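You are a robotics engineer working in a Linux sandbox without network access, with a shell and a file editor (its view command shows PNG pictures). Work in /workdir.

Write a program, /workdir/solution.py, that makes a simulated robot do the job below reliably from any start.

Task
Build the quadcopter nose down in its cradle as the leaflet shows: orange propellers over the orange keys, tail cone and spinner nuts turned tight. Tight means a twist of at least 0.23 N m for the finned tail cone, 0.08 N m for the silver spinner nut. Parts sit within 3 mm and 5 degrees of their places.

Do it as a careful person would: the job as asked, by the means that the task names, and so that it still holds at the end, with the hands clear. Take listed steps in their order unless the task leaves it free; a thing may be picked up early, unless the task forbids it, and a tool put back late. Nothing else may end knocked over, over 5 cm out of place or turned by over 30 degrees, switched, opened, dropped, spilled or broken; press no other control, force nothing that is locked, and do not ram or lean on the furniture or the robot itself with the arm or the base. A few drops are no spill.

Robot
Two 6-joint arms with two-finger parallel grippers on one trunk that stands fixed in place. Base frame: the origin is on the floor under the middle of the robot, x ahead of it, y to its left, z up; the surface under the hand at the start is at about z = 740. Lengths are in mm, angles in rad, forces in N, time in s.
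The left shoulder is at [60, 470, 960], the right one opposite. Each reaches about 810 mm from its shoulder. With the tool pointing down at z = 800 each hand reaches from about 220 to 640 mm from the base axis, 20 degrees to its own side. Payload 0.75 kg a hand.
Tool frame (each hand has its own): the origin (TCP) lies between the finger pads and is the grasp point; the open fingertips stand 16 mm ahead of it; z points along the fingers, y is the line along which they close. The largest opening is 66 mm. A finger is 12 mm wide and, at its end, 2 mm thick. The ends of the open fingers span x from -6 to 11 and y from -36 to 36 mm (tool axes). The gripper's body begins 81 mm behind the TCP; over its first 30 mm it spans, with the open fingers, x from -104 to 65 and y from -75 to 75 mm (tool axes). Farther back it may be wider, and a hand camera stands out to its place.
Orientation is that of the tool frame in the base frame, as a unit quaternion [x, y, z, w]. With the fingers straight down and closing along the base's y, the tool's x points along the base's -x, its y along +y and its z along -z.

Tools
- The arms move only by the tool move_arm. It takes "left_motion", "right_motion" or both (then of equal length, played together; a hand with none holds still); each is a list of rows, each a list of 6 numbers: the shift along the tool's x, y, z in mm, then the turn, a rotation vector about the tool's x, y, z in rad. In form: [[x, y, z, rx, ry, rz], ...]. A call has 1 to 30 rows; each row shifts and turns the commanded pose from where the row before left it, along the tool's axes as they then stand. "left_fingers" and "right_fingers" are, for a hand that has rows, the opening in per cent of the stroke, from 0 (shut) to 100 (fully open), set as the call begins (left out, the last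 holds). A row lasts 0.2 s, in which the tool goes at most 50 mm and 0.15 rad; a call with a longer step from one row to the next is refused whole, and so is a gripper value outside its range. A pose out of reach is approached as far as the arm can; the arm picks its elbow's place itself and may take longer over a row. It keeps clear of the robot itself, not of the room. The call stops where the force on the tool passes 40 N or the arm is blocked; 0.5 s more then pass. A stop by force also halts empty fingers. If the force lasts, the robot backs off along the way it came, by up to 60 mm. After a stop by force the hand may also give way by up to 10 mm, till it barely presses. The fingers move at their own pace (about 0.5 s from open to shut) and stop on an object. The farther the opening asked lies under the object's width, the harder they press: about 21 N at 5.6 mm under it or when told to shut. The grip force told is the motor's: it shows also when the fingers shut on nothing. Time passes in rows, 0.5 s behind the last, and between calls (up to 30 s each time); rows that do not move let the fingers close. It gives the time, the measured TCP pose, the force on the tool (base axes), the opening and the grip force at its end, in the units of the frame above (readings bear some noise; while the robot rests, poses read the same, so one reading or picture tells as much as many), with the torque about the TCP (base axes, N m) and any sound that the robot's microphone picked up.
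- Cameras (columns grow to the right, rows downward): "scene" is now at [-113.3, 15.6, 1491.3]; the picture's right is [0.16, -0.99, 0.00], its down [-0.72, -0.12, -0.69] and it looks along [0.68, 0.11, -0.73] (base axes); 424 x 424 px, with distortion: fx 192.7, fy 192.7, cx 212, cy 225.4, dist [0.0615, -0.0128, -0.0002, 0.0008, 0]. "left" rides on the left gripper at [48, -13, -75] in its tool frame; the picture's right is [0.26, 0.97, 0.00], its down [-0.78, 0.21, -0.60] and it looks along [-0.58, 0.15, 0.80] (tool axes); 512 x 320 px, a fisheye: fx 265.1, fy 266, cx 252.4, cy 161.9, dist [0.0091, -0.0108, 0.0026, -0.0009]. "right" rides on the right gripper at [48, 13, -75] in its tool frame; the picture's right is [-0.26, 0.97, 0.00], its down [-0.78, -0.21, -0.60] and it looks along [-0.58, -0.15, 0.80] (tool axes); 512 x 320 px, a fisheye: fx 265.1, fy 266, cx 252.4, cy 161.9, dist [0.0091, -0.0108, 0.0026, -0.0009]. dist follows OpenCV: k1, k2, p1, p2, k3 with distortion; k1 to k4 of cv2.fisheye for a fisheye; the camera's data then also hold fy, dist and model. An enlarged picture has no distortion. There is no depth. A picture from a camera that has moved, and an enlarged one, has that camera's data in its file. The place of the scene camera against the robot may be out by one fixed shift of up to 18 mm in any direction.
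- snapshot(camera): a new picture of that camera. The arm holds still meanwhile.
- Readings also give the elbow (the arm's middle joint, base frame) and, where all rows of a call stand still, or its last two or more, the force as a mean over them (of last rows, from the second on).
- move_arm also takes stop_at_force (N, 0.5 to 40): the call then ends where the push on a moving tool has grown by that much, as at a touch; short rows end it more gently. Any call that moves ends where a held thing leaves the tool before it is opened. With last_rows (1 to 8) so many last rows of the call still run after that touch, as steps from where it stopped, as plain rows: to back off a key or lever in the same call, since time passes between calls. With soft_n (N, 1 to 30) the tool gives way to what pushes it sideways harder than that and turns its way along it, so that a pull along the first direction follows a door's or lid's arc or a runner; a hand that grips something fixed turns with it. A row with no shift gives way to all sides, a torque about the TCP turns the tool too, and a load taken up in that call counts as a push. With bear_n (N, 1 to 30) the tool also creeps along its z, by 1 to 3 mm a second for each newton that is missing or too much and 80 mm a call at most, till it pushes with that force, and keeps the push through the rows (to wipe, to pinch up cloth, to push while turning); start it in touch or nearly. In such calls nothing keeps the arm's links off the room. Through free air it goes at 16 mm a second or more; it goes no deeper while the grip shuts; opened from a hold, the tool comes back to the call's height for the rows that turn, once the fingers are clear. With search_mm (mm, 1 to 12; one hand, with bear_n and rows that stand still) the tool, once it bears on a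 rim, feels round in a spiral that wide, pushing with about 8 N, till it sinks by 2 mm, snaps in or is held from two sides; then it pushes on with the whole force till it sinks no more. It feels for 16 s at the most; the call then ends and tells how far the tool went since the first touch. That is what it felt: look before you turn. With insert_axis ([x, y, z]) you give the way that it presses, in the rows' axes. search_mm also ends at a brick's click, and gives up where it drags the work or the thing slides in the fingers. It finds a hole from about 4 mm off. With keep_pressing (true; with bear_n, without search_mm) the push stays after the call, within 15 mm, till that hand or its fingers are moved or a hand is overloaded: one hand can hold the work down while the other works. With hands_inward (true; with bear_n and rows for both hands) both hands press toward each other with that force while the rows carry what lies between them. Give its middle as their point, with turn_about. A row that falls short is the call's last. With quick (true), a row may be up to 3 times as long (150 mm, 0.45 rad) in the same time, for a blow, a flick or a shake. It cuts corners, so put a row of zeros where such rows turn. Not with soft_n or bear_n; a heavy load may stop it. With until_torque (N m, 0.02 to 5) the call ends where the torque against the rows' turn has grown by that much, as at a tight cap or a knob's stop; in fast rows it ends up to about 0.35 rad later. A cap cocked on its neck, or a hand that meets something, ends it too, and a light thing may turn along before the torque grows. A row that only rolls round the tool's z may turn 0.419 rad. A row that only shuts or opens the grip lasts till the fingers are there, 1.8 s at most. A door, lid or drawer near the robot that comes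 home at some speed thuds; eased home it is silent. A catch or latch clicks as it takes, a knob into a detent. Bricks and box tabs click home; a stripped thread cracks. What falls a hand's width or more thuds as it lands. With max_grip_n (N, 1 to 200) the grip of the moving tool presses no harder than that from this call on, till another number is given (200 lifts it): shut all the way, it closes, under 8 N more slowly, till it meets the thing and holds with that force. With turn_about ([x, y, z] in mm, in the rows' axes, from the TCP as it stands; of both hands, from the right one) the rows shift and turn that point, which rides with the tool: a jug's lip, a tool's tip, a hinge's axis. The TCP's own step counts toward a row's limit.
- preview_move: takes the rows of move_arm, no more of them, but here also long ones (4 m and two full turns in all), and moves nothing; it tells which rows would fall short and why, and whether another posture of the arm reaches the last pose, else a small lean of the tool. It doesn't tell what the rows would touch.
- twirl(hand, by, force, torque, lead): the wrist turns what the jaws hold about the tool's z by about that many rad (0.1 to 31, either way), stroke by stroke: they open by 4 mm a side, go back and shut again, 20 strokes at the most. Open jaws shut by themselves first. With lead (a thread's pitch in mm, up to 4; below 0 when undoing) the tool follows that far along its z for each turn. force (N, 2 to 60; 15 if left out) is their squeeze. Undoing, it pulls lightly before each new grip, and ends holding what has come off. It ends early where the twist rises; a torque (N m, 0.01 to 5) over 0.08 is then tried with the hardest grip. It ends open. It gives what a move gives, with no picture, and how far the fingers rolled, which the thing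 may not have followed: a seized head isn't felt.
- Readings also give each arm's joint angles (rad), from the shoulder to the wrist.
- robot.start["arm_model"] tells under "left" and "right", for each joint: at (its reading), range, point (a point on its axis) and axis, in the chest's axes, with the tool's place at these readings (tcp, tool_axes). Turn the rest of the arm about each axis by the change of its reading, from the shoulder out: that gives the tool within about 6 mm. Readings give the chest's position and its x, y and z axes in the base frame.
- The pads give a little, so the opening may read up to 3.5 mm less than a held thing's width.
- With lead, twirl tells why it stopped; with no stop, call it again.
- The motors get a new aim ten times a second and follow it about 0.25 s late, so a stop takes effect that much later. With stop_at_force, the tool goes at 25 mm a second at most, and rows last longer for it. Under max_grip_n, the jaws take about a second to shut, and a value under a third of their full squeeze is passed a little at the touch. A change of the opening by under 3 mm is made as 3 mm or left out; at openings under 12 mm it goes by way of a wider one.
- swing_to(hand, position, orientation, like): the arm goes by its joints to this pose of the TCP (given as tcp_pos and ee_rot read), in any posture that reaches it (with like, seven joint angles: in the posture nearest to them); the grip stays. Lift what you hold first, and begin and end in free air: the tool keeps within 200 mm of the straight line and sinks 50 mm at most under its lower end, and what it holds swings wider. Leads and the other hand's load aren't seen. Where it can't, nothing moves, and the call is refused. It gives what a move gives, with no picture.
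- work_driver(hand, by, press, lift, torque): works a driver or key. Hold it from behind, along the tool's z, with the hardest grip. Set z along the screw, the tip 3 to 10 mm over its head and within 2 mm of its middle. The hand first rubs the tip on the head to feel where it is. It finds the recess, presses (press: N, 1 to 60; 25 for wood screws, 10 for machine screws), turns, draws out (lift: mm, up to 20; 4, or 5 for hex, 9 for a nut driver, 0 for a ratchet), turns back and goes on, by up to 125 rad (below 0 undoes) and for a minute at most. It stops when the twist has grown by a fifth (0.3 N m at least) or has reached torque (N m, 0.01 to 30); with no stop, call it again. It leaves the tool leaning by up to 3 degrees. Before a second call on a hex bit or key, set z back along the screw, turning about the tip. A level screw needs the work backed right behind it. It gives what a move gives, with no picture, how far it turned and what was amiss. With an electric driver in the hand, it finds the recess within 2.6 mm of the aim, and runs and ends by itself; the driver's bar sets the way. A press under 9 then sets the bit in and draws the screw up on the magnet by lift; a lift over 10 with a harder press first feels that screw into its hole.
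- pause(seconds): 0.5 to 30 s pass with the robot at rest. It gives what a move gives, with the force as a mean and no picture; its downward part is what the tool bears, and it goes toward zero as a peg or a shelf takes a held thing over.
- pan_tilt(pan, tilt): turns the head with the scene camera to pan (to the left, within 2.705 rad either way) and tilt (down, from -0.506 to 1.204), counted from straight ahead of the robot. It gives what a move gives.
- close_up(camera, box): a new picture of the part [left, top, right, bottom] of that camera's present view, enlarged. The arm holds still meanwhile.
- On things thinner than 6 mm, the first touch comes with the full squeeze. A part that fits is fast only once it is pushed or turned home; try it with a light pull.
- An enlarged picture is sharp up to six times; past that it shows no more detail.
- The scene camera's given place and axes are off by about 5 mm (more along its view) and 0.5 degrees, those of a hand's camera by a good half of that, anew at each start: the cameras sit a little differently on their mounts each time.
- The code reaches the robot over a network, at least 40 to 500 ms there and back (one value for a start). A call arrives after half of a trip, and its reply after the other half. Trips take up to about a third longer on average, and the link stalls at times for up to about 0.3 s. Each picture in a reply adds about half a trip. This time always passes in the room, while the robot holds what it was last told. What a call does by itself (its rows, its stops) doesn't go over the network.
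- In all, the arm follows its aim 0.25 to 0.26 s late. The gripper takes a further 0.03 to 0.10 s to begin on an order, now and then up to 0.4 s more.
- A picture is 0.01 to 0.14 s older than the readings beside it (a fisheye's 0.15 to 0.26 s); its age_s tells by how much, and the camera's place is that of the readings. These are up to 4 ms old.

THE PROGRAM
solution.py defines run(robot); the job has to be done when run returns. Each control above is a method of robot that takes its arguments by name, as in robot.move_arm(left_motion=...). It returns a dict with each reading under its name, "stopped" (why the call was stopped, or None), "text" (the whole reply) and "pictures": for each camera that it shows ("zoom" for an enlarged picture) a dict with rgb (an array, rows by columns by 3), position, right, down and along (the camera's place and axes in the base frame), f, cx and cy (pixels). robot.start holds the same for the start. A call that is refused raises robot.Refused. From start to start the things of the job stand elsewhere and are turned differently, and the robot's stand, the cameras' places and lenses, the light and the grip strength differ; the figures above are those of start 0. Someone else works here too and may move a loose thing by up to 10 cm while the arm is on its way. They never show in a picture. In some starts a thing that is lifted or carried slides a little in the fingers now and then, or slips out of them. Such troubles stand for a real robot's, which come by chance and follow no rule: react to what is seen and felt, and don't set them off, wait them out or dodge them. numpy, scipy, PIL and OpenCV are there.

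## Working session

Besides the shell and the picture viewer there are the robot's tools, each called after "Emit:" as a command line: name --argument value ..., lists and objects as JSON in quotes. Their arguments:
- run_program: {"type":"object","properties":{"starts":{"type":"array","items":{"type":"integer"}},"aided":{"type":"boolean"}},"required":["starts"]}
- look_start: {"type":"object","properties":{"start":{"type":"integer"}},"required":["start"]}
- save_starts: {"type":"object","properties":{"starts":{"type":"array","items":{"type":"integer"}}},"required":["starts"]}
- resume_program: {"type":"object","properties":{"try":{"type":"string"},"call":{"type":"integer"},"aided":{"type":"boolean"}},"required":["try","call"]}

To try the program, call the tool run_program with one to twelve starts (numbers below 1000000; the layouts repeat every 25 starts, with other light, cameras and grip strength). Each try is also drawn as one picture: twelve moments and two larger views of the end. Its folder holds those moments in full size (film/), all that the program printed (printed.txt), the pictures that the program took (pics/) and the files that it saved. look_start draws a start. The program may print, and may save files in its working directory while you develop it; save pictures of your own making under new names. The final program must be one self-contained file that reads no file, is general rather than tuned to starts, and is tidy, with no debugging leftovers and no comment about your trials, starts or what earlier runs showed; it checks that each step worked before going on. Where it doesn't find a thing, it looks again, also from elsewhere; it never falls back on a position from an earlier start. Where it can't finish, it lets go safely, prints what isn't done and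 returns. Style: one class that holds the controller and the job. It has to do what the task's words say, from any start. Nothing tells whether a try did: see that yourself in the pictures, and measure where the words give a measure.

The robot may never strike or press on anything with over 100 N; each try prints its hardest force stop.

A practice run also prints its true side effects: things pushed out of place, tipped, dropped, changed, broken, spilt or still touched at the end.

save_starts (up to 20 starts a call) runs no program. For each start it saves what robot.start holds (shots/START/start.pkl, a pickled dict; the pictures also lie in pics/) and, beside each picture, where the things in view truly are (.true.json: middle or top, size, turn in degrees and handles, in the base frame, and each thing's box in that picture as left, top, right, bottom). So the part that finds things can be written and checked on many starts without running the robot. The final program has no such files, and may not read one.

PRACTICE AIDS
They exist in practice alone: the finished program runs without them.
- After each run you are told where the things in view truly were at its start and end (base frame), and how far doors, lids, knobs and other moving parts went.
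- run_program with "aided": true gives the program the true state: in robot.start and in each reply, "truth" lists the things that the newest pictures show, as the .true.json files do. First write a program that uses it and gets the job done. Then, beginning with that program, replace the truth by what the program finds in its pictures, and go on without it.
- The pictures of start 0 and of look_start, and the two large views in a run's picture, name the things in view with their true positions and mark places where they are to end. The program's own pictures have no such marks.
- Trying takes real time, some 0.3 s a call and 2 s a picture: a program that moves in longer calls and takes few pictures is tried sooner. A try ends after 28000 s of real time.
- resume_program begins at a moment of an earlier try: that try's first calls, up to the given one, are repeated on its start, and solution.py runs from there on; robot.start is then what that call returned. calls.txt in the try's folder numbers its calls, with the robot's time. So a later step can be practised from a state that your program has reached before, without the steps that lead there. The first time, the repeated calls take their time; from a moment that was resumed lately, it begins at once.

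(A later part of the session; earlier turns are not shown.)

```bash
cd /workdir; cat src/c_parts.py src/c_zkinds.py
```

```text
# ---------------------------------------------------------------- what things look like, z up as they stand in the craft

TABLE = 740.0
TRAY = np.array([145.0, 120.0, 6.0])      # half its length and width, and its height
EVERY_WAY = np.arange(24) * np.pi / 12


def cradle_model(plate=64.61, thick=7.52, top=110.06, bottom=69.81, outer=37.11, inner=28.69, mouth=30.62,
                 throat=107.24, post_x=25.72, post_y=21.6, post=4.2, pad=15.93, pad_top=11.4, mark_in=41.79,
                 mark_out=56.17, mark=8.24, screw_at=57.1, screw=4.23):
    """The slots for the keys lie along x."""
    angles = np.linspace(0.111, np.pi - 0.111, 9)
    section = [(inner, 0, bottom), (outer, 0, bottom), (outer, 0, top), (mouth, 0, top), (inner, 0, throat)]
    ring = [solid(np.vstack([turned(section, a), turned(section, b)]), "cream") for a, b in zip(angles, angles[1:])]
    posts = [solid(lathe([(post, thick), (post, bottom)], 16, (post_x, s * post_y, 0)), "steel") for s in (1, -1)]
    solids = [solid(box(plate, plate, (0, thick)), "steel"), solid(lathe([(pad, thick), (pad, pad_top)]), "black")]
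    marks = [outline([(mark_in, -mark, thick), (mark_out, 0, thick), (mark_in, mark, thick)], Z, "orange")]
    screws = [outline(circle(screw, thick + 0.3, 16) + (screw_at, screw_at, 0), Z, "black")]
    return solids + round_about(ring + posts, 2), round_about(marks, 2) + round_about(screws, 4)


def fuselage_model(r0=28.01, r1=28.08, r2=27.65, r3=25.93, r4=22.37, r5=17.33, r6=6.4, key=33.13, key_thick=3.07,
                   key_top=-50.16, key_high=-62.02, key_low=-99.14, key_foot=-101.76, slot=3.37, slot_foot=-49.92,
                   bay=15.53, head=6.84, head_in=18.25, head_out=22.91, window=4.62, window_top=-11.57,
                   window_foot=-24.42, lens=6.51):
    """From the middle of the tail's face; the keys lie along x."""
    profile = [(r0, 0), (r1, -112), (r2, -126), (r3, -140), (r4, -153), (r5, -164), (r6, -172)]
    fin = [(26, key_thick, key_top), (key, key_thick, key_high), (key, key_thick, key_low), (26, key_thick, key_foot)]
    wall = np.sqrt(r0 ** 2 - slot ** 2)
    tee = [(wall, slot), (head_out, slot), (head_out, head), (head_in, head)]
    lines = [patch((wall, -slot, slot_foot), 2 * slot * Y, -slot_foot * Z, "black"),
             outline([(x, y, 0) for x, y in tee] + [(x, -y, 0) for x, y in tee[::-1]], Z, "black", closed=False),
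             patch(turned((r0, -window, window_foot), np.pi / 4), turned(2 * window * Y, np.pi / 4),
                   (window_top - window_foot) * Z, "black")]
    return ([solid(lathe(profile, 48), "dark")] + round_about([solid(mirrored(fin, 1), "orange")], 2),
            round_about(lines, 4) + [patch((-bay, -bay, 0), 2 * bay * X, 2 * bay * Y, None),
                                     outline(circle(lens, -172, 16)[::-1], -Z)])


def wing_model(back=-86.6, head_out=-82.56, neck_out=-76.37, head=6.46, neck=3.04, foot=-50.41, bevel=4.7, inset=2.22,
               neck_foot=-49.67, neck_inset=1.35, root_top=-1.78, root_thick=5.8, root_foot=-47.55, tip_top=-1.92,
               tip_thick=3.9, tip_foot=-23.83, edge=0.25, fat1=0.8, fat2=1.0, fat3=0.73, fat4=0.29, pod0=13.83,
               pod1=13.33, pod2=10.63, pod3=6.72, pod_top=-1.7, pod_tip=-37.77, can=14.42, can_foot=-0.24,
               can_top=15.47, boss=5.56, boss_top=17.33, shaft=2.51, shaft_top=32.02):
    """From the motor's axis at the height of the root's top; x points away from the fuselage."""
    tee = np.vstack([box((back, head_out), head, (foot + bevel, 0)),
                     box((back + inset / 2, head_out - inset / 2), head - inset, (foot, foot))])
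    stem = np.vstack([box((head_out, neck_out), neck, (foot + bevel, 0)),
                      box((head_out, neck_out), neck - neck_inset, (neck_foot, neck_foot))])
    blade = [(x, thick * fat, top + chord * (bottom - top))
             for x, thick, top, bottom in ((neck_out, root_thick, root_top, root_foot), (-8, tip_thick, tip_top, tip_foot))
             for chord, fat in ((0, edge), (0.35, fat1), (0.68, fat2), (0.88, fat3), (0.975, fat4), (1, 0.1))]
    pod = [(pod0, pod_top), (pod1, pod_tip + 21), (pod2, pod_tip + 10), (pod3, pod_tip + 3), (2, pod_tip)]
    return [solid(tee, "dark"), solid(stem, "dark"), solid(mirrored(blade, 1), "dark", 60), solid(lathe(pod), "dark", 45),
            solid(lathe([(can, can_foot), (can, can_top)]), "black"),
            solid(lathe([(boss, can_top), (boss, boss_top)], 16), "steel"),
            solid(lathe([(shaft, boss_top), (shaft, shaft_top - 0.6), (shaft - 0.6, shaft_top)], 16), "steel", 50)], []


def pack_model(side=15.18, top=61.32, bevel=2.3, label=11.16, print_side=12.63, print_foot=8.13, print_top=48.12):
    body = np.vstack([box(side, side - bevel, (bevel, top - bevel)), box(side - bevel, side, (bevel, top - bevel)),
                      box(side - bevel, side - bevel, (0, top))])
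    sides = [patch((side, -print_side, print_foot), 2 * print_side * Y, (print_top - print_foot) * Z, "black")]
    return ([solid(body, "green", 60)],
            [patch((-label, -label, top), 2 * label * X, 2 * label * Y, "white")] + round_about(sides, 4))


def controller_model(plug=14.46, disc_foot=8.26, disc=23.07, disc_top=10.54, board=13.79, low_board=15.69,
                     board_foot=23.22, board_top=24.65, bolt_at=11.27, bolt=2.18, bolt_top=25.46, chip=6.37):
    bolts = [solid(lathe([(bolt, disc_top), (bolt, bolt_top)], 12, (bolt_at, bolt_at, 0)), "gold")]
    return ([solid(box(plug, plug, (0, disc_foot)), "black"),
             solid(lathe([(disc, disc_foot), (disc, disc_top)], 48), "blue"),
             solid(box(board, board, (low_board, low_board + 1.2)), "blue"),
             solid(box(board - 2, board - 2, (low_board, board_foot)), None, drawn=False),
             solid(box(board, board, (board_foot, board_top)), "blue")] + round_about(bolts, 4),
            [outline(circle(chip, board_top + 1.0, 4), Z, "black")])


def cone_model(r0=27.75, r1=27.83, r2=25.78, r3=20.17, r4=11.03, top=54.99, fin=1.54, root_foot=27.65, root_top=49.62,
               span=43.65, tip_foot=50.06, tip_top=69.68, knee=33.1, knee_top=69.77):
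    blade = [(23, fin, root_foot), (span, fin, tip_foot), (span, fin, tip_top), (knee, fin, knee_top), (12, fin, root_top)]
    return ([solid(lathe([(r0, 0), (r1, 12), (r2, 26), (r3, 42), (r4, top)], 48), "dark")]
            + round_about([solid(mirrored(blade, 1), "dark")], 4), [])


def propeller_model(colour, hand, hub=6.85, top=6.16, bore=2.87, level=3.02, tip=38.1, half0=2.39, half1=4.34,
                    half2=6.59, half3=6.44, half4=5.33, half5=3.83, half6=1.44, rise0=1.4, rise1=1.88, rise2=2.36,
                    rise3=1.95, rise4=1.22, rise5=0.68, rise6=0.12, root_thick=0.91, tip_thick=0.38, sweep0=0.01,
                    sweep1=0.25, sweep2=0.12, sweep3=-0.07, sweep4=-0.44, sweep5=-0.83, sweep6=-1.16):
    edge = np.c_[(6, 11, 17, 23.5, 30, 35, tip), (half0, half1, half2, half3, half4, half5, half6),
                 (rise0, rise1, rise2, rise3, rise4, rise5, rise6), (sweep0, sweep1, sweep2, sweep3, sweep4, sweep5, sweep6)]
    sections = [[(r, hand * (sweep + half * np.cos(a)), level + rise * (np.cos(a) + sweep / half) + thick * np.sin(a))
                 for a in EVERY_WAY[::3]]
                for (r, half, rise, sweep), thick in zip(edge, np.linspace(root_thick, tip_thick, len(edge)))]
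    blade = [solid(a + b, colour, 150) for a, b in zip(sections, sections[1:])]
    return [solid(lathe([(hub, 0), (hub, top)], 24), colour)] + round_about(blade, 2), [outline(circle(bore, top, 16), Z)]


def nut_model(grip=8.03, grip_top=9.16, r1=7.58, r2=7.3, r3=5.39, r4=2.34, top=18.0):
    return [solid(lathe([(grip, 0), (grip, grip_top)]), "steel"),
            solid(lathe([(r1, grip_top), (r2, 11.5), (r3, 14.7), (r4, 17), (0.6, top)]), "steel", 50)], []


def tray_model():
    return [solid(box(*TRAY[:2], (0, TRAY[2])), "tray")], []


def post_model():
    """From the top of the post on which a propeller waits."""
    return [solid(lathe([(4.5, -12), (4.5, 0)], 12), "tray"), solid(lathe([(2.5, 0), (2.5, 6)], 12), "steel")], []


def rack_model(pitch=72.33, fin_in=24.06, fin_out=51.65, slot=7.5, fin=10.2, fin_top=28.5, block_at=-37.31, block=6.81,
               block_top=18.26):
    top = TRAY[2]
    bay = [box((slot, fin), (fin_in, fin_out), (top, fin_top)), box((-fin, -slot), (fin_in, fin_out), (top, fin_top)),
           box(block, (block_at - block, block_at + block), (top, block_top))]
    return [solid(box(145, 85, (0, top)), "tray")] + [solid(part + X * pitch * k, "tray") for part in bay
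                                                      for k in (-1.5, -0.5, 0.5, 1.5)], []


def leaflet_model(half=211.8, lean=0.54, frame=203.2, row0=8.0, row1=83.0, row2=160.8, row3=235.6):
    """From the middle of its lower edge; it leans back along x."""
    def line(*ends):
        return outline([(lean * z, y, z) for y, z in ends], -X, closed=False)

    board = np.array([(lean * z + back, y, z) for z in (0, 268) for y in (half, -half) for back in (0, 6)])
    return ([solid(board, "white"), solid(box((6, 190), half, (0, 6)), None, drawn=False)],
            [line((-frame, z), (frame, z)) for z in (row0, row1, row2, row3)]
            + [line((frame * k / 2, row1 if k % 2 else row0), (frame * k / 2, row3)) for k in range(-2, 3)])


def finger_model():
    """The finger on the tool's +y side, with the gripper shut."""
    waist = box((-28, 32), (6.6, 25.5), (-52, -52))
    return [solid(np.vstack([box((-1.8, 8), (0, 2.1), (16, 16)), box((-18, 22), (5.1, 21), (-36, -36)), waist]), "black"),
            solid(np.vstack([waist, box((-24, 28), (9, 30), (-78, -78))]), "black", drawn=False)], []


def palm_model(side):
    """The gripper without its fingers: rail, body, camera with its strut, and the bracket on the other side."""
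    lens = box(9, 9, (-19, -1)) @ (rz(side * 1.83) @ rx(side * -0.64)).T + (48, 13 * side, -75)
    blocks = [box((-20, 24), 52, (-106, -76)), box((-24, 28), 76, (-110, -81)), box((-44, 24), 26, (-150, -106)),
              box(30, 36, (-215, -150)), lens, box((20, 52), (13 * side - 4, 13 * side + 4), (-96, -84)),
              np.vstack([box((-44, -44), 23, (-146, -112)), box((-106, -70), 23, (-142, -102))])]
    return [solid(block, "black", drawn=False) for block in blocks], []


def stand_model():
    """The robot's own deck, with the feet of its arms."""
    feet = [lathe([(105, 834), (75, 930)], 8, (*shoulder(hand)[:2], 0)) for hand in HANDS]
    return [solid(block, "black", drawn=False)
            for block in (box((20, 195), 620, (830, 835)), box((193, 195), 620, (TABLE, 835)), *feet)], []


def link_model(length, radius):
    return [solid(lathe([(radius, -radius), (radius, length)], 8), "black", drawn=False)], []


@functools.cache
def shape_of(model, *details):
    return make_shape(*model(*details))


@functools.cache
def fingers_shape(opening):
    fingers = finger_model()[0]
    return make_shape([solid((s.points + Y * opening / 2) * (1, side, 1), s.colour, drawn=s.drawn)
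                       for s in fingers for side in (1, -1)])
# ---------------------------------------------------------------- how the parts are held and where they go

PAD_X, FINGERTIP = 3.1, 16.0      # the middle of the fingertips in the tool's axes
SPARE = 12.0      # by how much the fingers open wider than the part
LOOSE = 1.5      # the cost of a grasp that will do to carry a part, but not to fit it


def pinches(point, headings, width, depth, cost=0.0):
    """Grasps that close level, along each heading, on a point `depth` behind the fingertips, from all round."""
    turns = rz(np.asarray(headings, float) - np.pi / 2)[:, None] @ ry(EVERY_WAY)
    return [(T, width, cost, depth) for T in (pose(turns, point) @ shift(-PAD_X, 0, depth - FINGERTIP)).reshape(-1, 4, 4)]


def twists(height, depth):
    """Grasps for turning a part about its axis, from above or aslant, with the share of their arcs that counts."""
    return [(pose(ry(np.pi + tilt) @ rz(roll), (0, 0, height)) @ shift(-PAD_X, 0, depth - FINGERTIP),
             (1 - 0.3 * abs(tilt)) * (0.7 if roll else 1))
            for tilt in np.radians([0, 10, 20, 30, 36, *range(42, 73, 3)]) for tilt in {tilt, -tilt}
            for roll in ((0, 0.09, -0.09) if abs(tilt) > 0.7 else (0,))]


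def kind(model, turns=1, grasps=(), **more):
    """`turns` is the part's symmetry; the grasps are those of one sector."""
    return SimpleNamespace(model=model, turns=pose(rz(np.arange(turns) * 2 * np.pi / turns)), grasps=grasps, **more)


def play(point, mm, degrees):
    """The covariance of a pose that is loose about a point."""
    A = adjoint(pose(p=point))
    return A @ spread(mm, degrees) @ A.T


# weight: its centre; rests: which of its directions may point down on the table, the first being the one to put it
# down in; lead: the point that enters first; stroke: how far above its seat that is; drop: how far above it the part
# is let go; spins: how many ways round it fits; pitch: of its thread
KINDS = {
    "cradle": kind((cradle_model,), 2, rests=[-Z], play=spread(0, 0)),
    "fuselage": kind((fuselage_model,), 2, [g for z in (-16, -32, -70, -108) for g in pinches((0, 0, z), EVERY_WAY[:12], 56, 12)],
                     weight=(0, 0, -80), rests=[Z, Y, (0.7, 0.7, 0), (-0.7, 0.7, 0)], lead=(0, 0, -101), stroke=28, drop=2, hover=85, spins=2,
                     play=play((0, 0, -85), (0.2, 0.2, 0.4), 0.7)),
    "wing": kind((wing_model,), 1, pinches((0, 0, 7), EVERY_WAY, 28.8, 8, LOOSE) + pinches((0, 0, -8), EVERY_WAY, 27.6, 8, LOOSE)
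                 + [g for x in (-62, -48, -34) for g in pinches((x, 0, -18), EVERY_WAY[6::12], 9, 3)],
                 weight=(-20, 0, -5), rests=[(0.15, 0, -0.989), (-0.092, 0.996, 0), (-0.092, -0.996, 0)],
                 lead=(-84.5, 0, -50.2), stroke=50.2, drop=0, hover=20, spins=1, play=play((-84, 0, -25), 0.4, (0.6, 0.6, 2))),
    "pack": kind((pack_model,), 4, [g for z in (12, 31, 49, 56) for g in pinches((0, 0, z), [0], 30.4, 5)],
                 weight=(0, 0, 30), rests=[-Z, X, Z], lead=(0, 0, 0), stroke=70, drop=25, hover=20, spins=4),
    "controller": kind((controller_model,), 4, pinches((0, 0, 20), [0], 27.6, 4) + pinches((0, 0, 9.5), EVERY_WAY[:6], 46, 3, LOOSE),
                       weight=(0, 0, 10), rests=[-Z, Z], lead=(0, 0, 0), stroke=8.3, drop=0, hover=20, spins=4),
    "cone": kind((cone_model,), 4, pinches((0, 0, 14), EVERY_WAY[:6], 55.5, 7), weight=(0, 0, 25), rests=[-Z, (1, 1, -0.12)],
                 lead=(0, 0, 0), stroke=17.5, drop=3, hover=20, spins=24, width=55.5, twists=twists(14, 7)),
    **{colour + " propeller": kind((propeller_model, colour, hand), 2, pinches((0, 0, 3.4), [np.pi / 2], 13.7, 3)
                                   + pinches((0, 0, 6), [np.pi / 2], 13.7, 3, 1.2), weight=(0, 0, 3), rests=[-Z, Z],
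                                   lead=(0, 0, 0), stroke=14.3, drop=5, hover=20, spins=24)
       for colour, hand in (("orange", 1), ("white", -1))},
    "nut": kind((nut_model,), 24, pinches((0, 0, 6), [0], 16, 3) + pinches((0, 0, 8), [0], 16, 3, 0.5), weight=(0, 0, 7),
                rests=[-Z, X], lead=(0, 0, 0), stroke=7.1, drop=4.8, hover=20, spins=24, width=16, twists=twists(7.5, 3), pitch=0.8),
    "tray": kind((tray_model,), 2, rests=[-Z]),
    "rack": kind((rack_model,), rests=[-Z]),
    "leaflet": kind((leaflet_model,), rests=[-Z], swivel=0.4),
    "post": kind((post_model,))}

# What there is to find, in the order of the search: how many, and which tint they have over what share of them.
STOCK = {"leaflet": (1, "pale", 0.5), "cradle": (1, "grey", 0.3), "rack": (1, "grey", 0.7), "tray": (1, "grey", 0.6),
         "fuselage": (1, "dark", 0.6), "pack": (1, "green", 0.15), "controller": (1, "blue", 0.4), "cone": (1, "dark", 0.7),
         "wing": (4, "dark", 0.45), "orange propeller": (2, "orange", 0.45), "white propeller": (2, "white", 0.35),
         "nut": (4, "shiny", 0.08)}
PARTS = [name for name in STOCK if KINDS[name].grasps]


def table_spots(pitch):
    """A grid of the places (x, y) that the hands may reach."""
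    spots = np.mgrid[205:860:pitch, -720:720:pitch].reshape(2, -1).T
    return spots[cdist(spots, [shoulder(hand)[:2] for hand in HANDS]).min(1) < 900]


def resting(name, down):
    """The pose of a part that rests on z = 0 with that direction down, and its middle over the origin."""
    shape, R = shape_of(*KINDS[name].model), aim(0, -np.asarray(down), (1, 0.001, 0.001))[:3, :3].T
    return pose(R, np.r_[-R[:2] @ shape.middle, -(shape.corners @ R[2]).min()])


@functools.cache
def grasps_of(name):
    """All grasps of a part that leave it room between the fingers, as arrays (turns, grasps of a sector)."""
    part = KINDS[name]
    poses, widths, costs, depths = map(np.array, zip(*part.grasps))
    body, fits = gather([(shape_of(*part.model), np.eye(4))]), np.ones(len(poses), bool)
    for width in np.unique(widths):
        i = widths == width
        fits[i] = ((room(fingers_shape(round(width + 3)), poses[i], body, 1) > 0.4)
                   & (np.minimum(*(room(shape_of(palm_model, side), poses[i], body, 5) for side in (1, -1))) > 4))
        for back in (0, 12, 24, 40):
            fits[i] &= room(fingers_shape(round(min(width + SPARE, STROKE))), poses[i] @ shift(0, 0, -back), body, 3) > 2
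    return SimpleNamespace(poses=part.turns[:, None] @ poses[fits], widths=widths[fits], costs=costs[fits], depths=depths[fits])
```

```bash
cd /workdir; cat src/d_vision.py src/e_estimate.py
```

```text
# ---------------------------------------------------------------- fitting shapes to the edges in a picture

BINS = 8


def told_pose(data):
    """The camera's pose as the picture's data give it."""
    U, _, V = np.linalg.svd(np.c_[data["right"], data["down"], data["along"]])
    return pose(U @ V, data["position"])


def lens_pixels(lens, points):
    """Where points in the camera's axes show in its plain picture."""
    r = np.maximum(np.hypot(points[:, 0], points[:, 1]), 1e-6)
    angle = np.arctan2(r, points[:, 2])
    if len(lens["dist"]) == 5:
        angle = np.tan(np.minimum(angle, 1.0))
    bent = angle * (1 + lens["dist"][0] * angle ** 2 + lens["dist"][1] * angle ** 4)
    return (lens["cx"], lens["cy"]) + lens["f"] * points[:, :2] * (bent / r)[:, None]


def make_picture(data):
    """An enlarged (hence pinhole) picture, in tones that make the grain about even."""
    tone = np.sqrt(data["rgb"].astype(np.float32) + 4)
    grey = tone.mean(2)
    tone = np.dstack([grey, 0.6 * (tone[..., 0] - tone[..., 2]), 0.9 * (tone[..., 1] - grey)])
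    smooth = cv2.GaussianBlur(tone, (0, 0), 1.0)
    grain = np.median(np.linalg.norm(smooth[::3, 2::3][:, :100] - smooth[::3, :-2:3][:, :100], axis=2)) / 2
    return SimpleNamespace(rgb=data["rgb"], tone=tone, smooth=smooth, grain=max(grain, 0.012), f=data["f"],
                           centre=np.array([data["cx"], data["cy"]]) - 0.5, size=np.array(grey.shape[::-1]),
                           told=told_pose(data), maps={}, covered=None)


def project(picture, points):
    """Pixels of points given in the camera's axes."""
    return picture.centre + picture.f * points[..., :2] / np.maximum(points[..., 2:], 1e-3)


def ridges(picture):
    """The picture's thin edges, for each of BINS directions."""
    if "ridges" not in picture.maps:
        gx = cv2.Sobel(picture.smooth, cv2.CV_32F, 1, 0, scale=1 / 8)
        gy = cv2.Sobel(picture.smooth, cv2.CV_32F, 0, 1, scale=1 / 8)
        xx, yy, xy = (cv2.blur(cv2.transform(a * b, np.ones((1, 3))), (3, 3)) for a, b in ((gx, gx), (gy, gy), (gx, gy)))
        power = np.hypot(xx - yy, 2 * xy)
        angle = np.arctan2(2 * xy, xx - yy) / 2
        rows, cols = np.indices(power.shape, dtype=np.float32)
        peak = np.ones(power.shape, bool)
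        for sign in (1, -1):
            peak &= power >= cv2.remap(power, cols + sign * np.cos(angle), rows + sign * np.sin(angle), cv2.INTER_LINEAR)
        strength = peak * power / (power + (3.5 * picture.grain) ** 2)
        turns = angle * (BINS / np.pi)
        picture.maps["ridges"] = [(strength * np.clip(1.6 - 1.3 * np.abs(wrap(turns - k, BINS)), 0, 1)).astype(np.float32)
                                  for k in range(BINS)]
    return picture.maps["ridges"]


def edge_maps(picture, level):
    """For each of BINS directions, how near each pixel is to an edge of that direction; it reaches 2 ** level px."""
    if level not in picture.maps:
        cell = 2 ** max(level - 1, 0)
        maps = []
        for ridge in ridges(picture):
            pooled = cv2.dilate(ridge, np.ones((cell, cell), np.uint8), anchor=(0, 0))[::cell, ::cell]
            maps.append(cv2.GaussianBlur(cv2.dilate(pooled, np.ones((3, 3), np.uint8)), (0, 0), 1.0 if level else 0.7))
        maps = np.array(maps)
        maps -= cv2.blur(maps.mean(0), (9, 9)) * 0.7
        picture.maps[level] = (np.pad(maps, ((0, 0), (1, 1), (1, 1))), cell)
    return picture.maps[level]


def edge_score(picture, level, pixels, bins):
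    """The mean match of edge samples at these pixels (..., samples, 2) with the picture's edges."""
    maps, cell = edge_maps(picture, level)
    u = np.clip((pixels[..., 0] + 0.5) / cell + 1, 0, maps.shape[2] - 1).astype(np.int32)
    v = np.clip((pixels[..., 1] + 0.5) / cell + 1, 0, maps.shape[1] - 1).astype(np.int32)
    return maps[bins, v, u].mean(-1)


def visible_edges(picture, shape, T, others=(), count=400, border=3):
    """Up to `count` samples of the edges that show when the shape stands at T in the camera's axes.

    `others` are the (shape, pose, margin) of what may stand in front of it."""
    R, eye = T[:3, :3], inv(T)[:3, 3]
    rays = eye - shape.points
    f1, f2 = (rays * shape.n1).sum(1), (rays * shape.n2).sum(1)
    rim = f1 * f2 < 0
    i = np.flatnonzero(rim | shape.sharp & (np.minimum(f1, f2) > 0.12 * np.linalg.norm(eye - shape.middle)))
    points = apply(T, shape.points[i])
    pixels = project(picture, points)
    inside = (points[:, 2] > 15) & (pixels > border).all(1) & (pixels < picture.size - 1 - border).all(1)
    if picture.covered is not None and border > 0:
        inside[inside] = picture.covered[tuple(pixels[inside].astype(int).T[::-1])]
    i, points, pixels = i[inside], points[inside], pixels[inside]
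    along = project(picture, points + shape.tangents[i] @ R.T * 0.1) - pixels
    run = np.cumsum(np.linalg.norm(along, axis=1) * 10 * shape.lengths[i])
    if len(i):
        pick = np.unique(np.floor(run / max(3.0, run[-1] / (1.6 * count))), return_index=True)[1]
        i, points, pixels, along = i[pick], points[pick], pixels[pick], along[pick]
    seen = ~hidden(shape.points[i] + 0.5 * unit(rays[i]), eye, shape, -0.03)
    for other, U, margin in others:
        V = inv(U)
        seen[seen] = ~hidden(apply(V, points[seen] - (2 * margin + 0.5) * unit(points[seen])), V[:3, 3], other, margin)
    j = np.flatnonzero(seen)
    if len(j) > count:
        j = j[np.linspace(0, len(j) - 1, count).astype(int)]
    i, points, pixels = i[j], points[j], pixels[j]
    normals = unit(along[j])[:, ::-1] * (1, -1)
    outward = project(picture, points + np.where((f1[i] < 0)[:, None], shape.n1[i], shape.n2[i]) @ R.T * 0.1) - pixels
    normals *= np.where(rim[i] & ((outward * normals).sum(1) < 0), -1, 1)[:, None]
    bins = np.round(np.arctan2(normals[:, 1], normals[:, 0]) * BINS / np.pi).astype(int) % BINS
    return SimpleNamespace(index=i, points=shape.points[i], pixels=pixels, normals=normals, bins=bins, rim=rim[i])


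def pixel_slopes(picture, T, points):
    """How the pixels of the shape's points follow a small step of its pose T: (points, 2, 6)."""
    c = apply(T, points)
    A = (T[:2, :3] - (c[:, :2] / c[:, 2:])[:, :, None] * T[2, :3]) * (picture.f / c[:, 2])[:, None, None]
    return np.concatenate([A, np.cross(points[:, None], A)], axis=2)


def edge_peaks(picture, edges, reach):
    """The edges that the picture has across each sample, within `reach` px: their offsets and strengths."""
    s = np.arange(-reach - 2, reach + 2.1, 0.5, dtype=np.float32)
    across = edges.pixels[:, None] + s[:, None] * edges.normals[:, None]
    along = edges.normals[:, None, ::-1] * (1, -1)
    profile = sum(cv2.remap(picture.tone, (across + k * along).astype(np.float32), None, cv2.INTER_LINEAR,
                            borderMode=cv2.BORDER_REPLICATE) for k in (-2.4, -1.2, 0, 1.2, 2.4)) / 5
    kernel = np.array([[-1, -3, -4, -3, 0, 3, 4, 3, 1]], np.float32) / 24
    slope = np.linalg.norm(cv2.filter2D(profile, -1, kernel, borderType=cv2.BORDER_REPLICATE), axis=2)
    a, b, c = slope[:, 3:-5], slope[:, 4:-4], slope[:, 5:-3]
    offsets = s[4:-4] + 0.25 * (a - c) / np.minimum(a + c - 2 * b, -1e-9)
    power = np.maximum(b - picture.grain, 0) ** 2
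    rival = cv2.dilate(b, np.ones((1, 13), np.uint8))
    return offsets, ((b > a) & (b >= c)) * power / (power + (2.5 * picture.grain) ** 2) * (b / (rival + 1e-9)) ** 0.5


def match_peaks(offsets, strengths, expected, width):
    """For each sample, the offset of the edge that best fits the expected one, and how well (0 to 1)."""
    fit = strengths * np.exp(-0.5 * np.minimum(((offsets - expected[:, None]) / width) ** 2, 50))
    best = fit.argmax(1)
    rows = np.arange(len(best))
    return np.where(fit[rows, best] > 1e-6, offsets[rows, best], expected), fit[rows, best]


def search_pose(picture, shape, T, cov, others, rng, draws=1500):
    """The best pose by drawing many from the prior and then ever nearer to the best of them."""
    edges = visible_edges(picture, shape, T, others, count=130, border=-20)
    if len(edges.index) < 12:
        return T
    root = np.linalg.cholesky(cov + 1e-12 * np.eye(6))
    slopes = pixel_slopes(picture, T, edges.points) @ root
    across = np.einsum("ni,nij->nj", edges.normals, slopes)
    power, axes = np.linalg.eigh(across.T @ across / len(across))
    power = np.sqrt(power.clip(1e-9))
    if power[-1] < 1.0:
        return T
    flat = (slopes @ axes).reshape(-1, 6).T.astype(np.float32)
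    level = int(np.clip(np.round(np.log2(power[-1] / 2)), 0, 4))
    u = rng.normal(size=(2 * draws, 6)) * np.where(power > 0.7 * 2 ** level, 1.3, 0.5)
    u[0] = 0
    for level in [*range(level, 0, -1), 1, 0, 0]:
        pixels = edges.pixels.astype(np.float32) + (u.astype(np.float32) @ flat).reshape(len(u), -1, 2)
        score = edge_score(picture, level, pixels, edges.bins) - 0.004 * (u ** 2).sum(1)
        best = u[np.argsort(-score)[:draws // 40]]
        u = np.repeat(best, 40, axis=0)
        u += rng.normal(size=u.shape) * np.minimum(0.45 * 2 ** level / power, 0.5) * rng.uniform(0.2, 1.2, (len(u), 1))
        u[::40] = best
    return T @ step(root @ axes @ best[0])


def fit_pose(picture, shape, prior, cov, others=(), start=None):
    """Fits the shape's pose in the camera's axes to the picture, from a prior pose and its covariance.

    Gives the pose, the picture's own information about it (matrix and vector), and the share of the edges that
    were found; or None where too little of the shape shows."""
    T = prior if start is None else start
    stiffness = np.linalg.inv(cov + 1e-12 * np.eye(6))
    for widths in ((3.0, 2.5, 2.0, 1.5), (1.5, 1.2, 1.0), (1.0, 0.9, 0.9)):
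        edges = visible_edges(picture, shape, T, others)
        if len(edges.index) < 12:
            return None
        J = np.einsum("ni,nij->nj", edges.normals, pixel_slopes(picture, T, edges.points))
        offsets, strengths = edge_peaks(picture, edges, int(2.5 * widths[0]) + 1)
        pull = stiffness @ gap(T, prior)
        v = np.zeros(6)
        for width in widths:
            found, fit = match_peaks(offsets, strengths, J @ v, width)
            weight = fit / width ** 2 * 0.5
            H, g = J.T @ (J * weight[:, None]), J.T @ (weight * found)
            v = np.linalg.solve(H + stiffness, g + pull)
        T = T @ step(v)
    fit = match_peaks(offsets, strengths, J @ v, 1.2)[1]
    return SimpleNamespace(pose=T, information=H, pull=g - H @ v, quality=fit.mean(), count=len(fit), edges=edges,
                           fits=fit)


def best_fit(picture, shape, prior, cov, others, rng):
    """Searches and fits the pose, more often where the match is poor."""
    best = None
    for attempt in range(3):
        T = search_pose(picture, shape, prior, cov, others, rng)
        fit = fit_pose(picture, shape, prior, cov, others, search_pose(picture, shape, T, cov / 9, others, rng, 600))
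        if fit and best and stride(gap(fit.pose, best.pose)) < 1.5:
            return best
        if fit and (best is None or fit.quality > best.quality):
            best = fit
        if best and best.quality > 0.75:
            break
    return best


def fit_noise(picture, shape, T):
    """The covariance of a fit's errors that no number of edge samples takes away; it is widest along the ray."""
    ray = shape.middle - inv(T)[:3, 3]
    distance = np.linalg.norm(ray)
    blur = 0.1 + 0.15 * distance / picture.f
    cov = spread(blur, np.degrees(blur / shape.radius))
    cov[:3, :3] += np.outer(ray, ray) * (blur / shape.radius) ** 2
    A = adjoint(pose(p=shape.middle))
    return A @ cov @ A.T


# ---------------------------------------------------------------- finding things on the table

def top_view(tiles, C, low, high, zoom):
    """Joins enlarged pictures of the camera at C into one that looks straight down from there on a part of the table,
    with `zoom` pixels to the millimetre."""
    def lens(f, centre):
        return np.array([[f, 0, centre[0]], [0, f, centre[1]], [0, 0, 1]])

    cy, cx, f = zoom * (np.r_[high, TABLE] - C[:3, 3]) * (1, 1, -1)
    view = dict(f=f, cx=cx, cy=cy, position=C[:3, 3], right=-Y, down=-X, along=-Z)
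    size, total, weights = tuple((zoom * np.subtract(high, low))[::-1].astype(int)), 0, 0
    for picture in tiles:
        H = (lens(f, (cx - 0.5, cy - 0.5)) @ told_pose(view)[:3, :3].T @ C[:3, :3]
             @ np.linalg.inv(lens(picture.f, picture.centre)))
        ramp = np.minimum.outer(*(np.minimum(np.arange(n), np.arange(n)[::-1]) for n in picture.size[::-1])).clip(0, 12)
        weight = cv2.warpPerspective(ramp.astype(np.float32), H, size)[..., None] ** 2 + 1e-4
        total = total + weight * cv2.warpPerspective(picture.rgb, H, size, flags=cv2.INTER_CUBIC, borderMode=cv2.BORDER_REPLICATE)
        weights = weights + weight
    picture = make_picture(dict(view, rgb=total / weights))
    picture.covered, picture.known, picture.zoom = weights[..., 0] > 1, np.zeros(size[::-1], bool), zoom
    picture.grain = max(picture.grain, np.median([tile.grain for tile in tiles]))
    picture.tints = tints(picture)
    return picture


def sweep(picture, shape, rest, turns, spots, level, swivel):
    """For each of the spots on the table, the best match of the resting shape with a top view, and its pose there.

    Its x may point away from the base's x by `swivel` at most."""
    height, to_camera = picture.told[2, 3] - TABLE, inv(picture.told)
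    spots = apply(to_camera, spots) @ (1, 1j, 0)
    rings, scores, poses = np.round(np.arctan(np.abs(spots) / height) / 0.14), np.zeros(len(spots)), np.zeros((len(spots), 4, 4))
    headings = np.linspace(0, 2 * np.pi / turns, int(np.ceil(min(0.7 * picture.zoom * shape.radius * 2 * np.pi / turns / 2 ** level, 90))), False)
    for ring in np.unique(rings):
        i = np.flatnonzero(rings == ring)
        distance, outward = np.abs(spots[i]), unit(np.c_[spots[i].real, spots[i].imag]) @ (1, 1j)
        for heading in headings:
            T = pose(rx(np.pi) @ rz(heading), (distance.mean(), 0, height)) @ rest
            edges = visible_edges(picture, shape, T, count=48, border=-1e4)
            scale = picture.f / apply(T, edges.points)[:, 2]
            pixels = (outward[:, None] * ((edges.pixels - picture.centre) @ (1, 1j) + (distance - distance.mean())[:, None] * scale)
                      + picture.centre @ (1, 1j))
            bins = np.round((np.angle(outward)[:, None] + np.angle(edges.normals @ (1, 1j))) * BINS / np.pi).astype(int) % BINS
            score = edge_score(picture, level, pixels[..., None].view(float), bins)
            j = (score > scores[i]) & (np.abs(wrap(heading - np.angle(outward) - np.pi / 2)) <= swivel)
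            scores[i[j]] = score[j]
            poses[i[j]] = picture.told @ pose(rz(np.angle(outward[j]))) @ pose(p=np.outer(distance[j] - distance.mean(), X)) @ T
    return scores, poses


def silhouette(picture, shape, T, thinnest=0):
    """Which pixels the shape's solids, but for thin plates, cover when it stands at T in the camera's axes."""
    mask = np.zeros(picture.size[::-1], np.uint8)
    for hull in shape.hulls:
        points = apply(T, hull.points)
        if points[:, 2].min() > 10 and hull.high[2] - hull.low[2] > thinnest:
            cv2.fillConvexPoly(mask, cv2.convexHull(project(picture, points).round().astype(np.int32)), 1)
    return mask


def grown(mask, by):
    return cv2.dilate(mask, cv2.getStructuringElement(cv2.MORPH_ELLIPSE, (2 * by + 1,) * 2)) > 0


def explain(picture, shape, T):
    """Wipes the edges of a known thing from those that are searched."""
    mask = silhouette(picture, shape, T, 8)
    columns, rows = visible_edges(picture, shape, T, count=5000).pixels.round().astype(int).T
    mask[rows, columns] = 1
    picture.known |= grown(mask, 3 * picture.zoom)
    picture.maps = {"ridges": [ridge * ~picture.known for ridge in ridges(picture)]}


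def tints(picture):
    """Which pixels of a top view have each tint."""
    logs = np.log(cv2.blur(picture.rgb.clip(0).astype(np.float32), (2, 2)) + 6)
    grey = logs.mean(2)
    light, warm, green = grey - np.median(grey[picture.covered]), logs[..., 0] - logs[..., 2], logs[..., 1] - grey
    glint = grey - cv2.medianBlur((40 * grey).astype(np.uint8), 30 * picture.zoom + 1) / 40
    masks = {"green": green > 0.12, "blue": warm < -0.45, "orange": warm > 0.65, "white": (light > 0.2) & (warm < 0.3),
             "dark": (light < -0.1) & (np.abs(warm + 0.07) < 0.2), "grey": np.abs(warm + 0.05) < 0.15,
             "pale": light > -0.6, "shiny": (glint > 0.22) & (np.abs(warm) < 0.25)}
    return {tint: (mask & picture.covered).astype(np.float32) for tint, mask in masks.items()}
# ---------------------------------------------------------------- the controller and the job

SAG = np.array([0, 2.6, 3.6, 9.0, 9.0, 9.0]) * 1e-3         # how far a joint stays off its aim, per N m of weight
FRICTION = np.array([4.8, 10.5, 7.5, 3.6, 2.6, 5.0]) * 1e-3     # and by its friction
PLAY = spread(0.25, 0.05)
LIFT = 50.0
Setback = RuntimeError      # raised where a step did not work out


class Builder:
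    """Builds the quadcopter.

    One Kalman filter holds the errors of the joints' readings and of the cameras' mounts, and the poses of all things.
    Each of these is a node with a pose in its parent's axes, and each picture ties two nodes together."""

    def __init__(self, robot):
        self.robot, self.rng = robot, np.random.default_rng(0)
        self.P, self.nodes, self.things, self.arms = np.zeros((0, 0)), [], [], []
        self.setbacks, self.duds = 0, []
        pictures = robot.start["pictures"]
        self.scene = self.add_node(told_pose(pictures["scene"]), spread(11, 0.5), name="scene", lens=pictures["scene"])
        for hand in HANDS:
            arm = self.add_node(np.eye(4), PLAY, hand=hand, held=None, command=None, read=None, errors=np.zeros(10),
                                leads=np.array([-FRICTION, FRICTION]),
                                error_block=self.add_block(np.diag(np.radians([1.2, 0.7, 0.7, 3.5, 3.5, 3.5,
                                                                               0.03, 0.05, 0.15, 0.15]) ** 2)))
            self.arms.append(arm)
        self.take_readings(robot.start)
        for arm in self.arms:
            arm.mount = inv(arm.read) @ told_pose(pictures[arm.hand])
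            arm.camera = self.add_node(arm.mount, spread(2.5, 0.25), arm, name=arm.hand, lens=pictures[arm.hand])

    # ---- the estimate

    def add_block(self, cov):
        block = slice(len(self.P), len(self.P) + len(cov))
        self.P = np.pad(self.P, (0, len(cov)))
        self.P[block, block] = cov
        return block

    def add_node(self, T, cov, parent=None, **more):
        self.nodes.append(SimpleNamespace(number=len(self.nodes), pose=T, parent=parent, block=self.add_block(cov), **more))
        return self.nodes[-1]

    def add_thing(self, kind, T, cov):
        self.things.append(self.add_node(T, cov, kind=kind, shape=shape_of(*KINDS[kind].model), fitted=False,
                                         sure=False))
        return self.things[-1]

    def say(self, *words):   # DEV
        pass   # DEV

    def named(self, kind):
        return [thing for thing in self.things if thing.kind == kind]

    def other(self, arm):
        return self.arms[arm is self.arms[0]]

    @staticmethod
    def error_slopes(arm, q):
        """Each joint's reading is off by a constant, and the four in the middle also by the load on them."""
        slopes = np.zeros(np.shape(q) + (10,))
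        slopes[..., :6] = np.eye(6)
        slopes[..., range(1, 5), range(6, 10)] = weight_torques(arm.hand, q)[..., 1:5]
        return slopes

    def joints(self, arm):
        """The true joint angles."""
        q = inverse(arm.hand, arm.read)
        return q + self.error_slopes(arm, q) @ arm.errors

    def where(self, node):
        if hasattr(node, "hand"):
            return forward(node.hand, self.joints(node)) @ node.pose
        return node.pose if node.parent is None else self.where(node.parent) @ node.pose

    def slopes(self, node):
        """How the node's pose, in its own axes, follows the filter's state."""
        J = np.zeros((6, len(self.P)))
        if hasattr(node, "hand"):
            q, T = self.joints(node), self.where(node)
            J[:, node.error_block] = (adjoint(pose(T[:3, :3].T)) @ jacobian(node.hand, q, T[:3, 3])
                                      @ self.error_slopes(node, q))
        elif node.parent is not None:
            J = adjoint(inv(node.pose)) @ self.slopes(node.parent)
        J[:, node.block] += np.eye(6)
        return J

    def relation(self, base, node):
        """The node's pose in the axes of another, and its slopes."""
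        T = inv(self.where(base)) @ self.where(node)
        return T, self.slopes(node) - adjoint(inv(T)) @ self.slopes(base)

    def doubt(self, base, node, point=(0, 0, 0)):
        """The covariance, in the base frame's axes, of where a point of the node lies against the other node."""
        J = self.where(node)[:3, :3] @ np.c_[np.eye(3), -skew(point)] @ self.relation(base, node)[1]
        return J @ self.P @ J.T

    def absorb(self, base, node, T, information, pull=np.zeros(6)):
        """Takes in a measurement: the node stands near T in the axes of `base`."""
        total = np.zeros(len(self.P))
        for _ in range(3):
            expected, J = self.relation(base, node)
            A = self.P @ J.T
            gain = A @ np.linalg.inv(np.eye(6) + information @ J @ A)
            change = gain @ (pull + information @ (gap(expected, T) + J @ total)) - total
            total += change
            for each in self.nodes:
                each.pose = each.pose @ step(change[each.block])
            for arm in self.arms:
                arm.errors = arm.errors + change[arm.error_block]
        self.P -= gain @ information @ A.T
        self.P = (self.P + self.P.T) / 2

    def loosen(self, node, cov):
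        self.P[node.block, node.block] += cov

    def reset(self, node, parent, T, cov):
        """Forgets where the node was."""
        node.parent, node.pose = parent, T
        self.P[node.block] = self.P[:, node.block] = 0
        self.loosen(node, cov)

    def attach(self, node, parent):
        """From now on the node rides with `parent`, or with nothing."""
        node.pose, J = (self.where(node), self.slopes(node)) if parent is None else self.relation(parent, node)
        node.parent = parent
        self.P[node.block] = J @ self.P
        self.P[:, node.block] = self.P @ J.T

    def take_readings(self, reply):
        for arm in self.arms:
            before = arm.read
            arm.read = pose(Rotation.from_quat(reply[arm.hand + "_ee_rot"]).as_matrix(), reply[arm.hand + "_tcp_pos"])
            arm.opening = float(reply[arm.hand + "_grip_width"])
            if before is not None:
                kept = np.exp(-max(stride(gap(before, arm.read)) - 0.5, 0) / 120)
                arm.pose = step(kept * gap(np.eye(4), arm.pose))
                self.P[arm.block] *= kept
                self.P[:, arm.block] *= kept
                self.loosen(arm, (1 - kept ** 2) * PLAY)
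```

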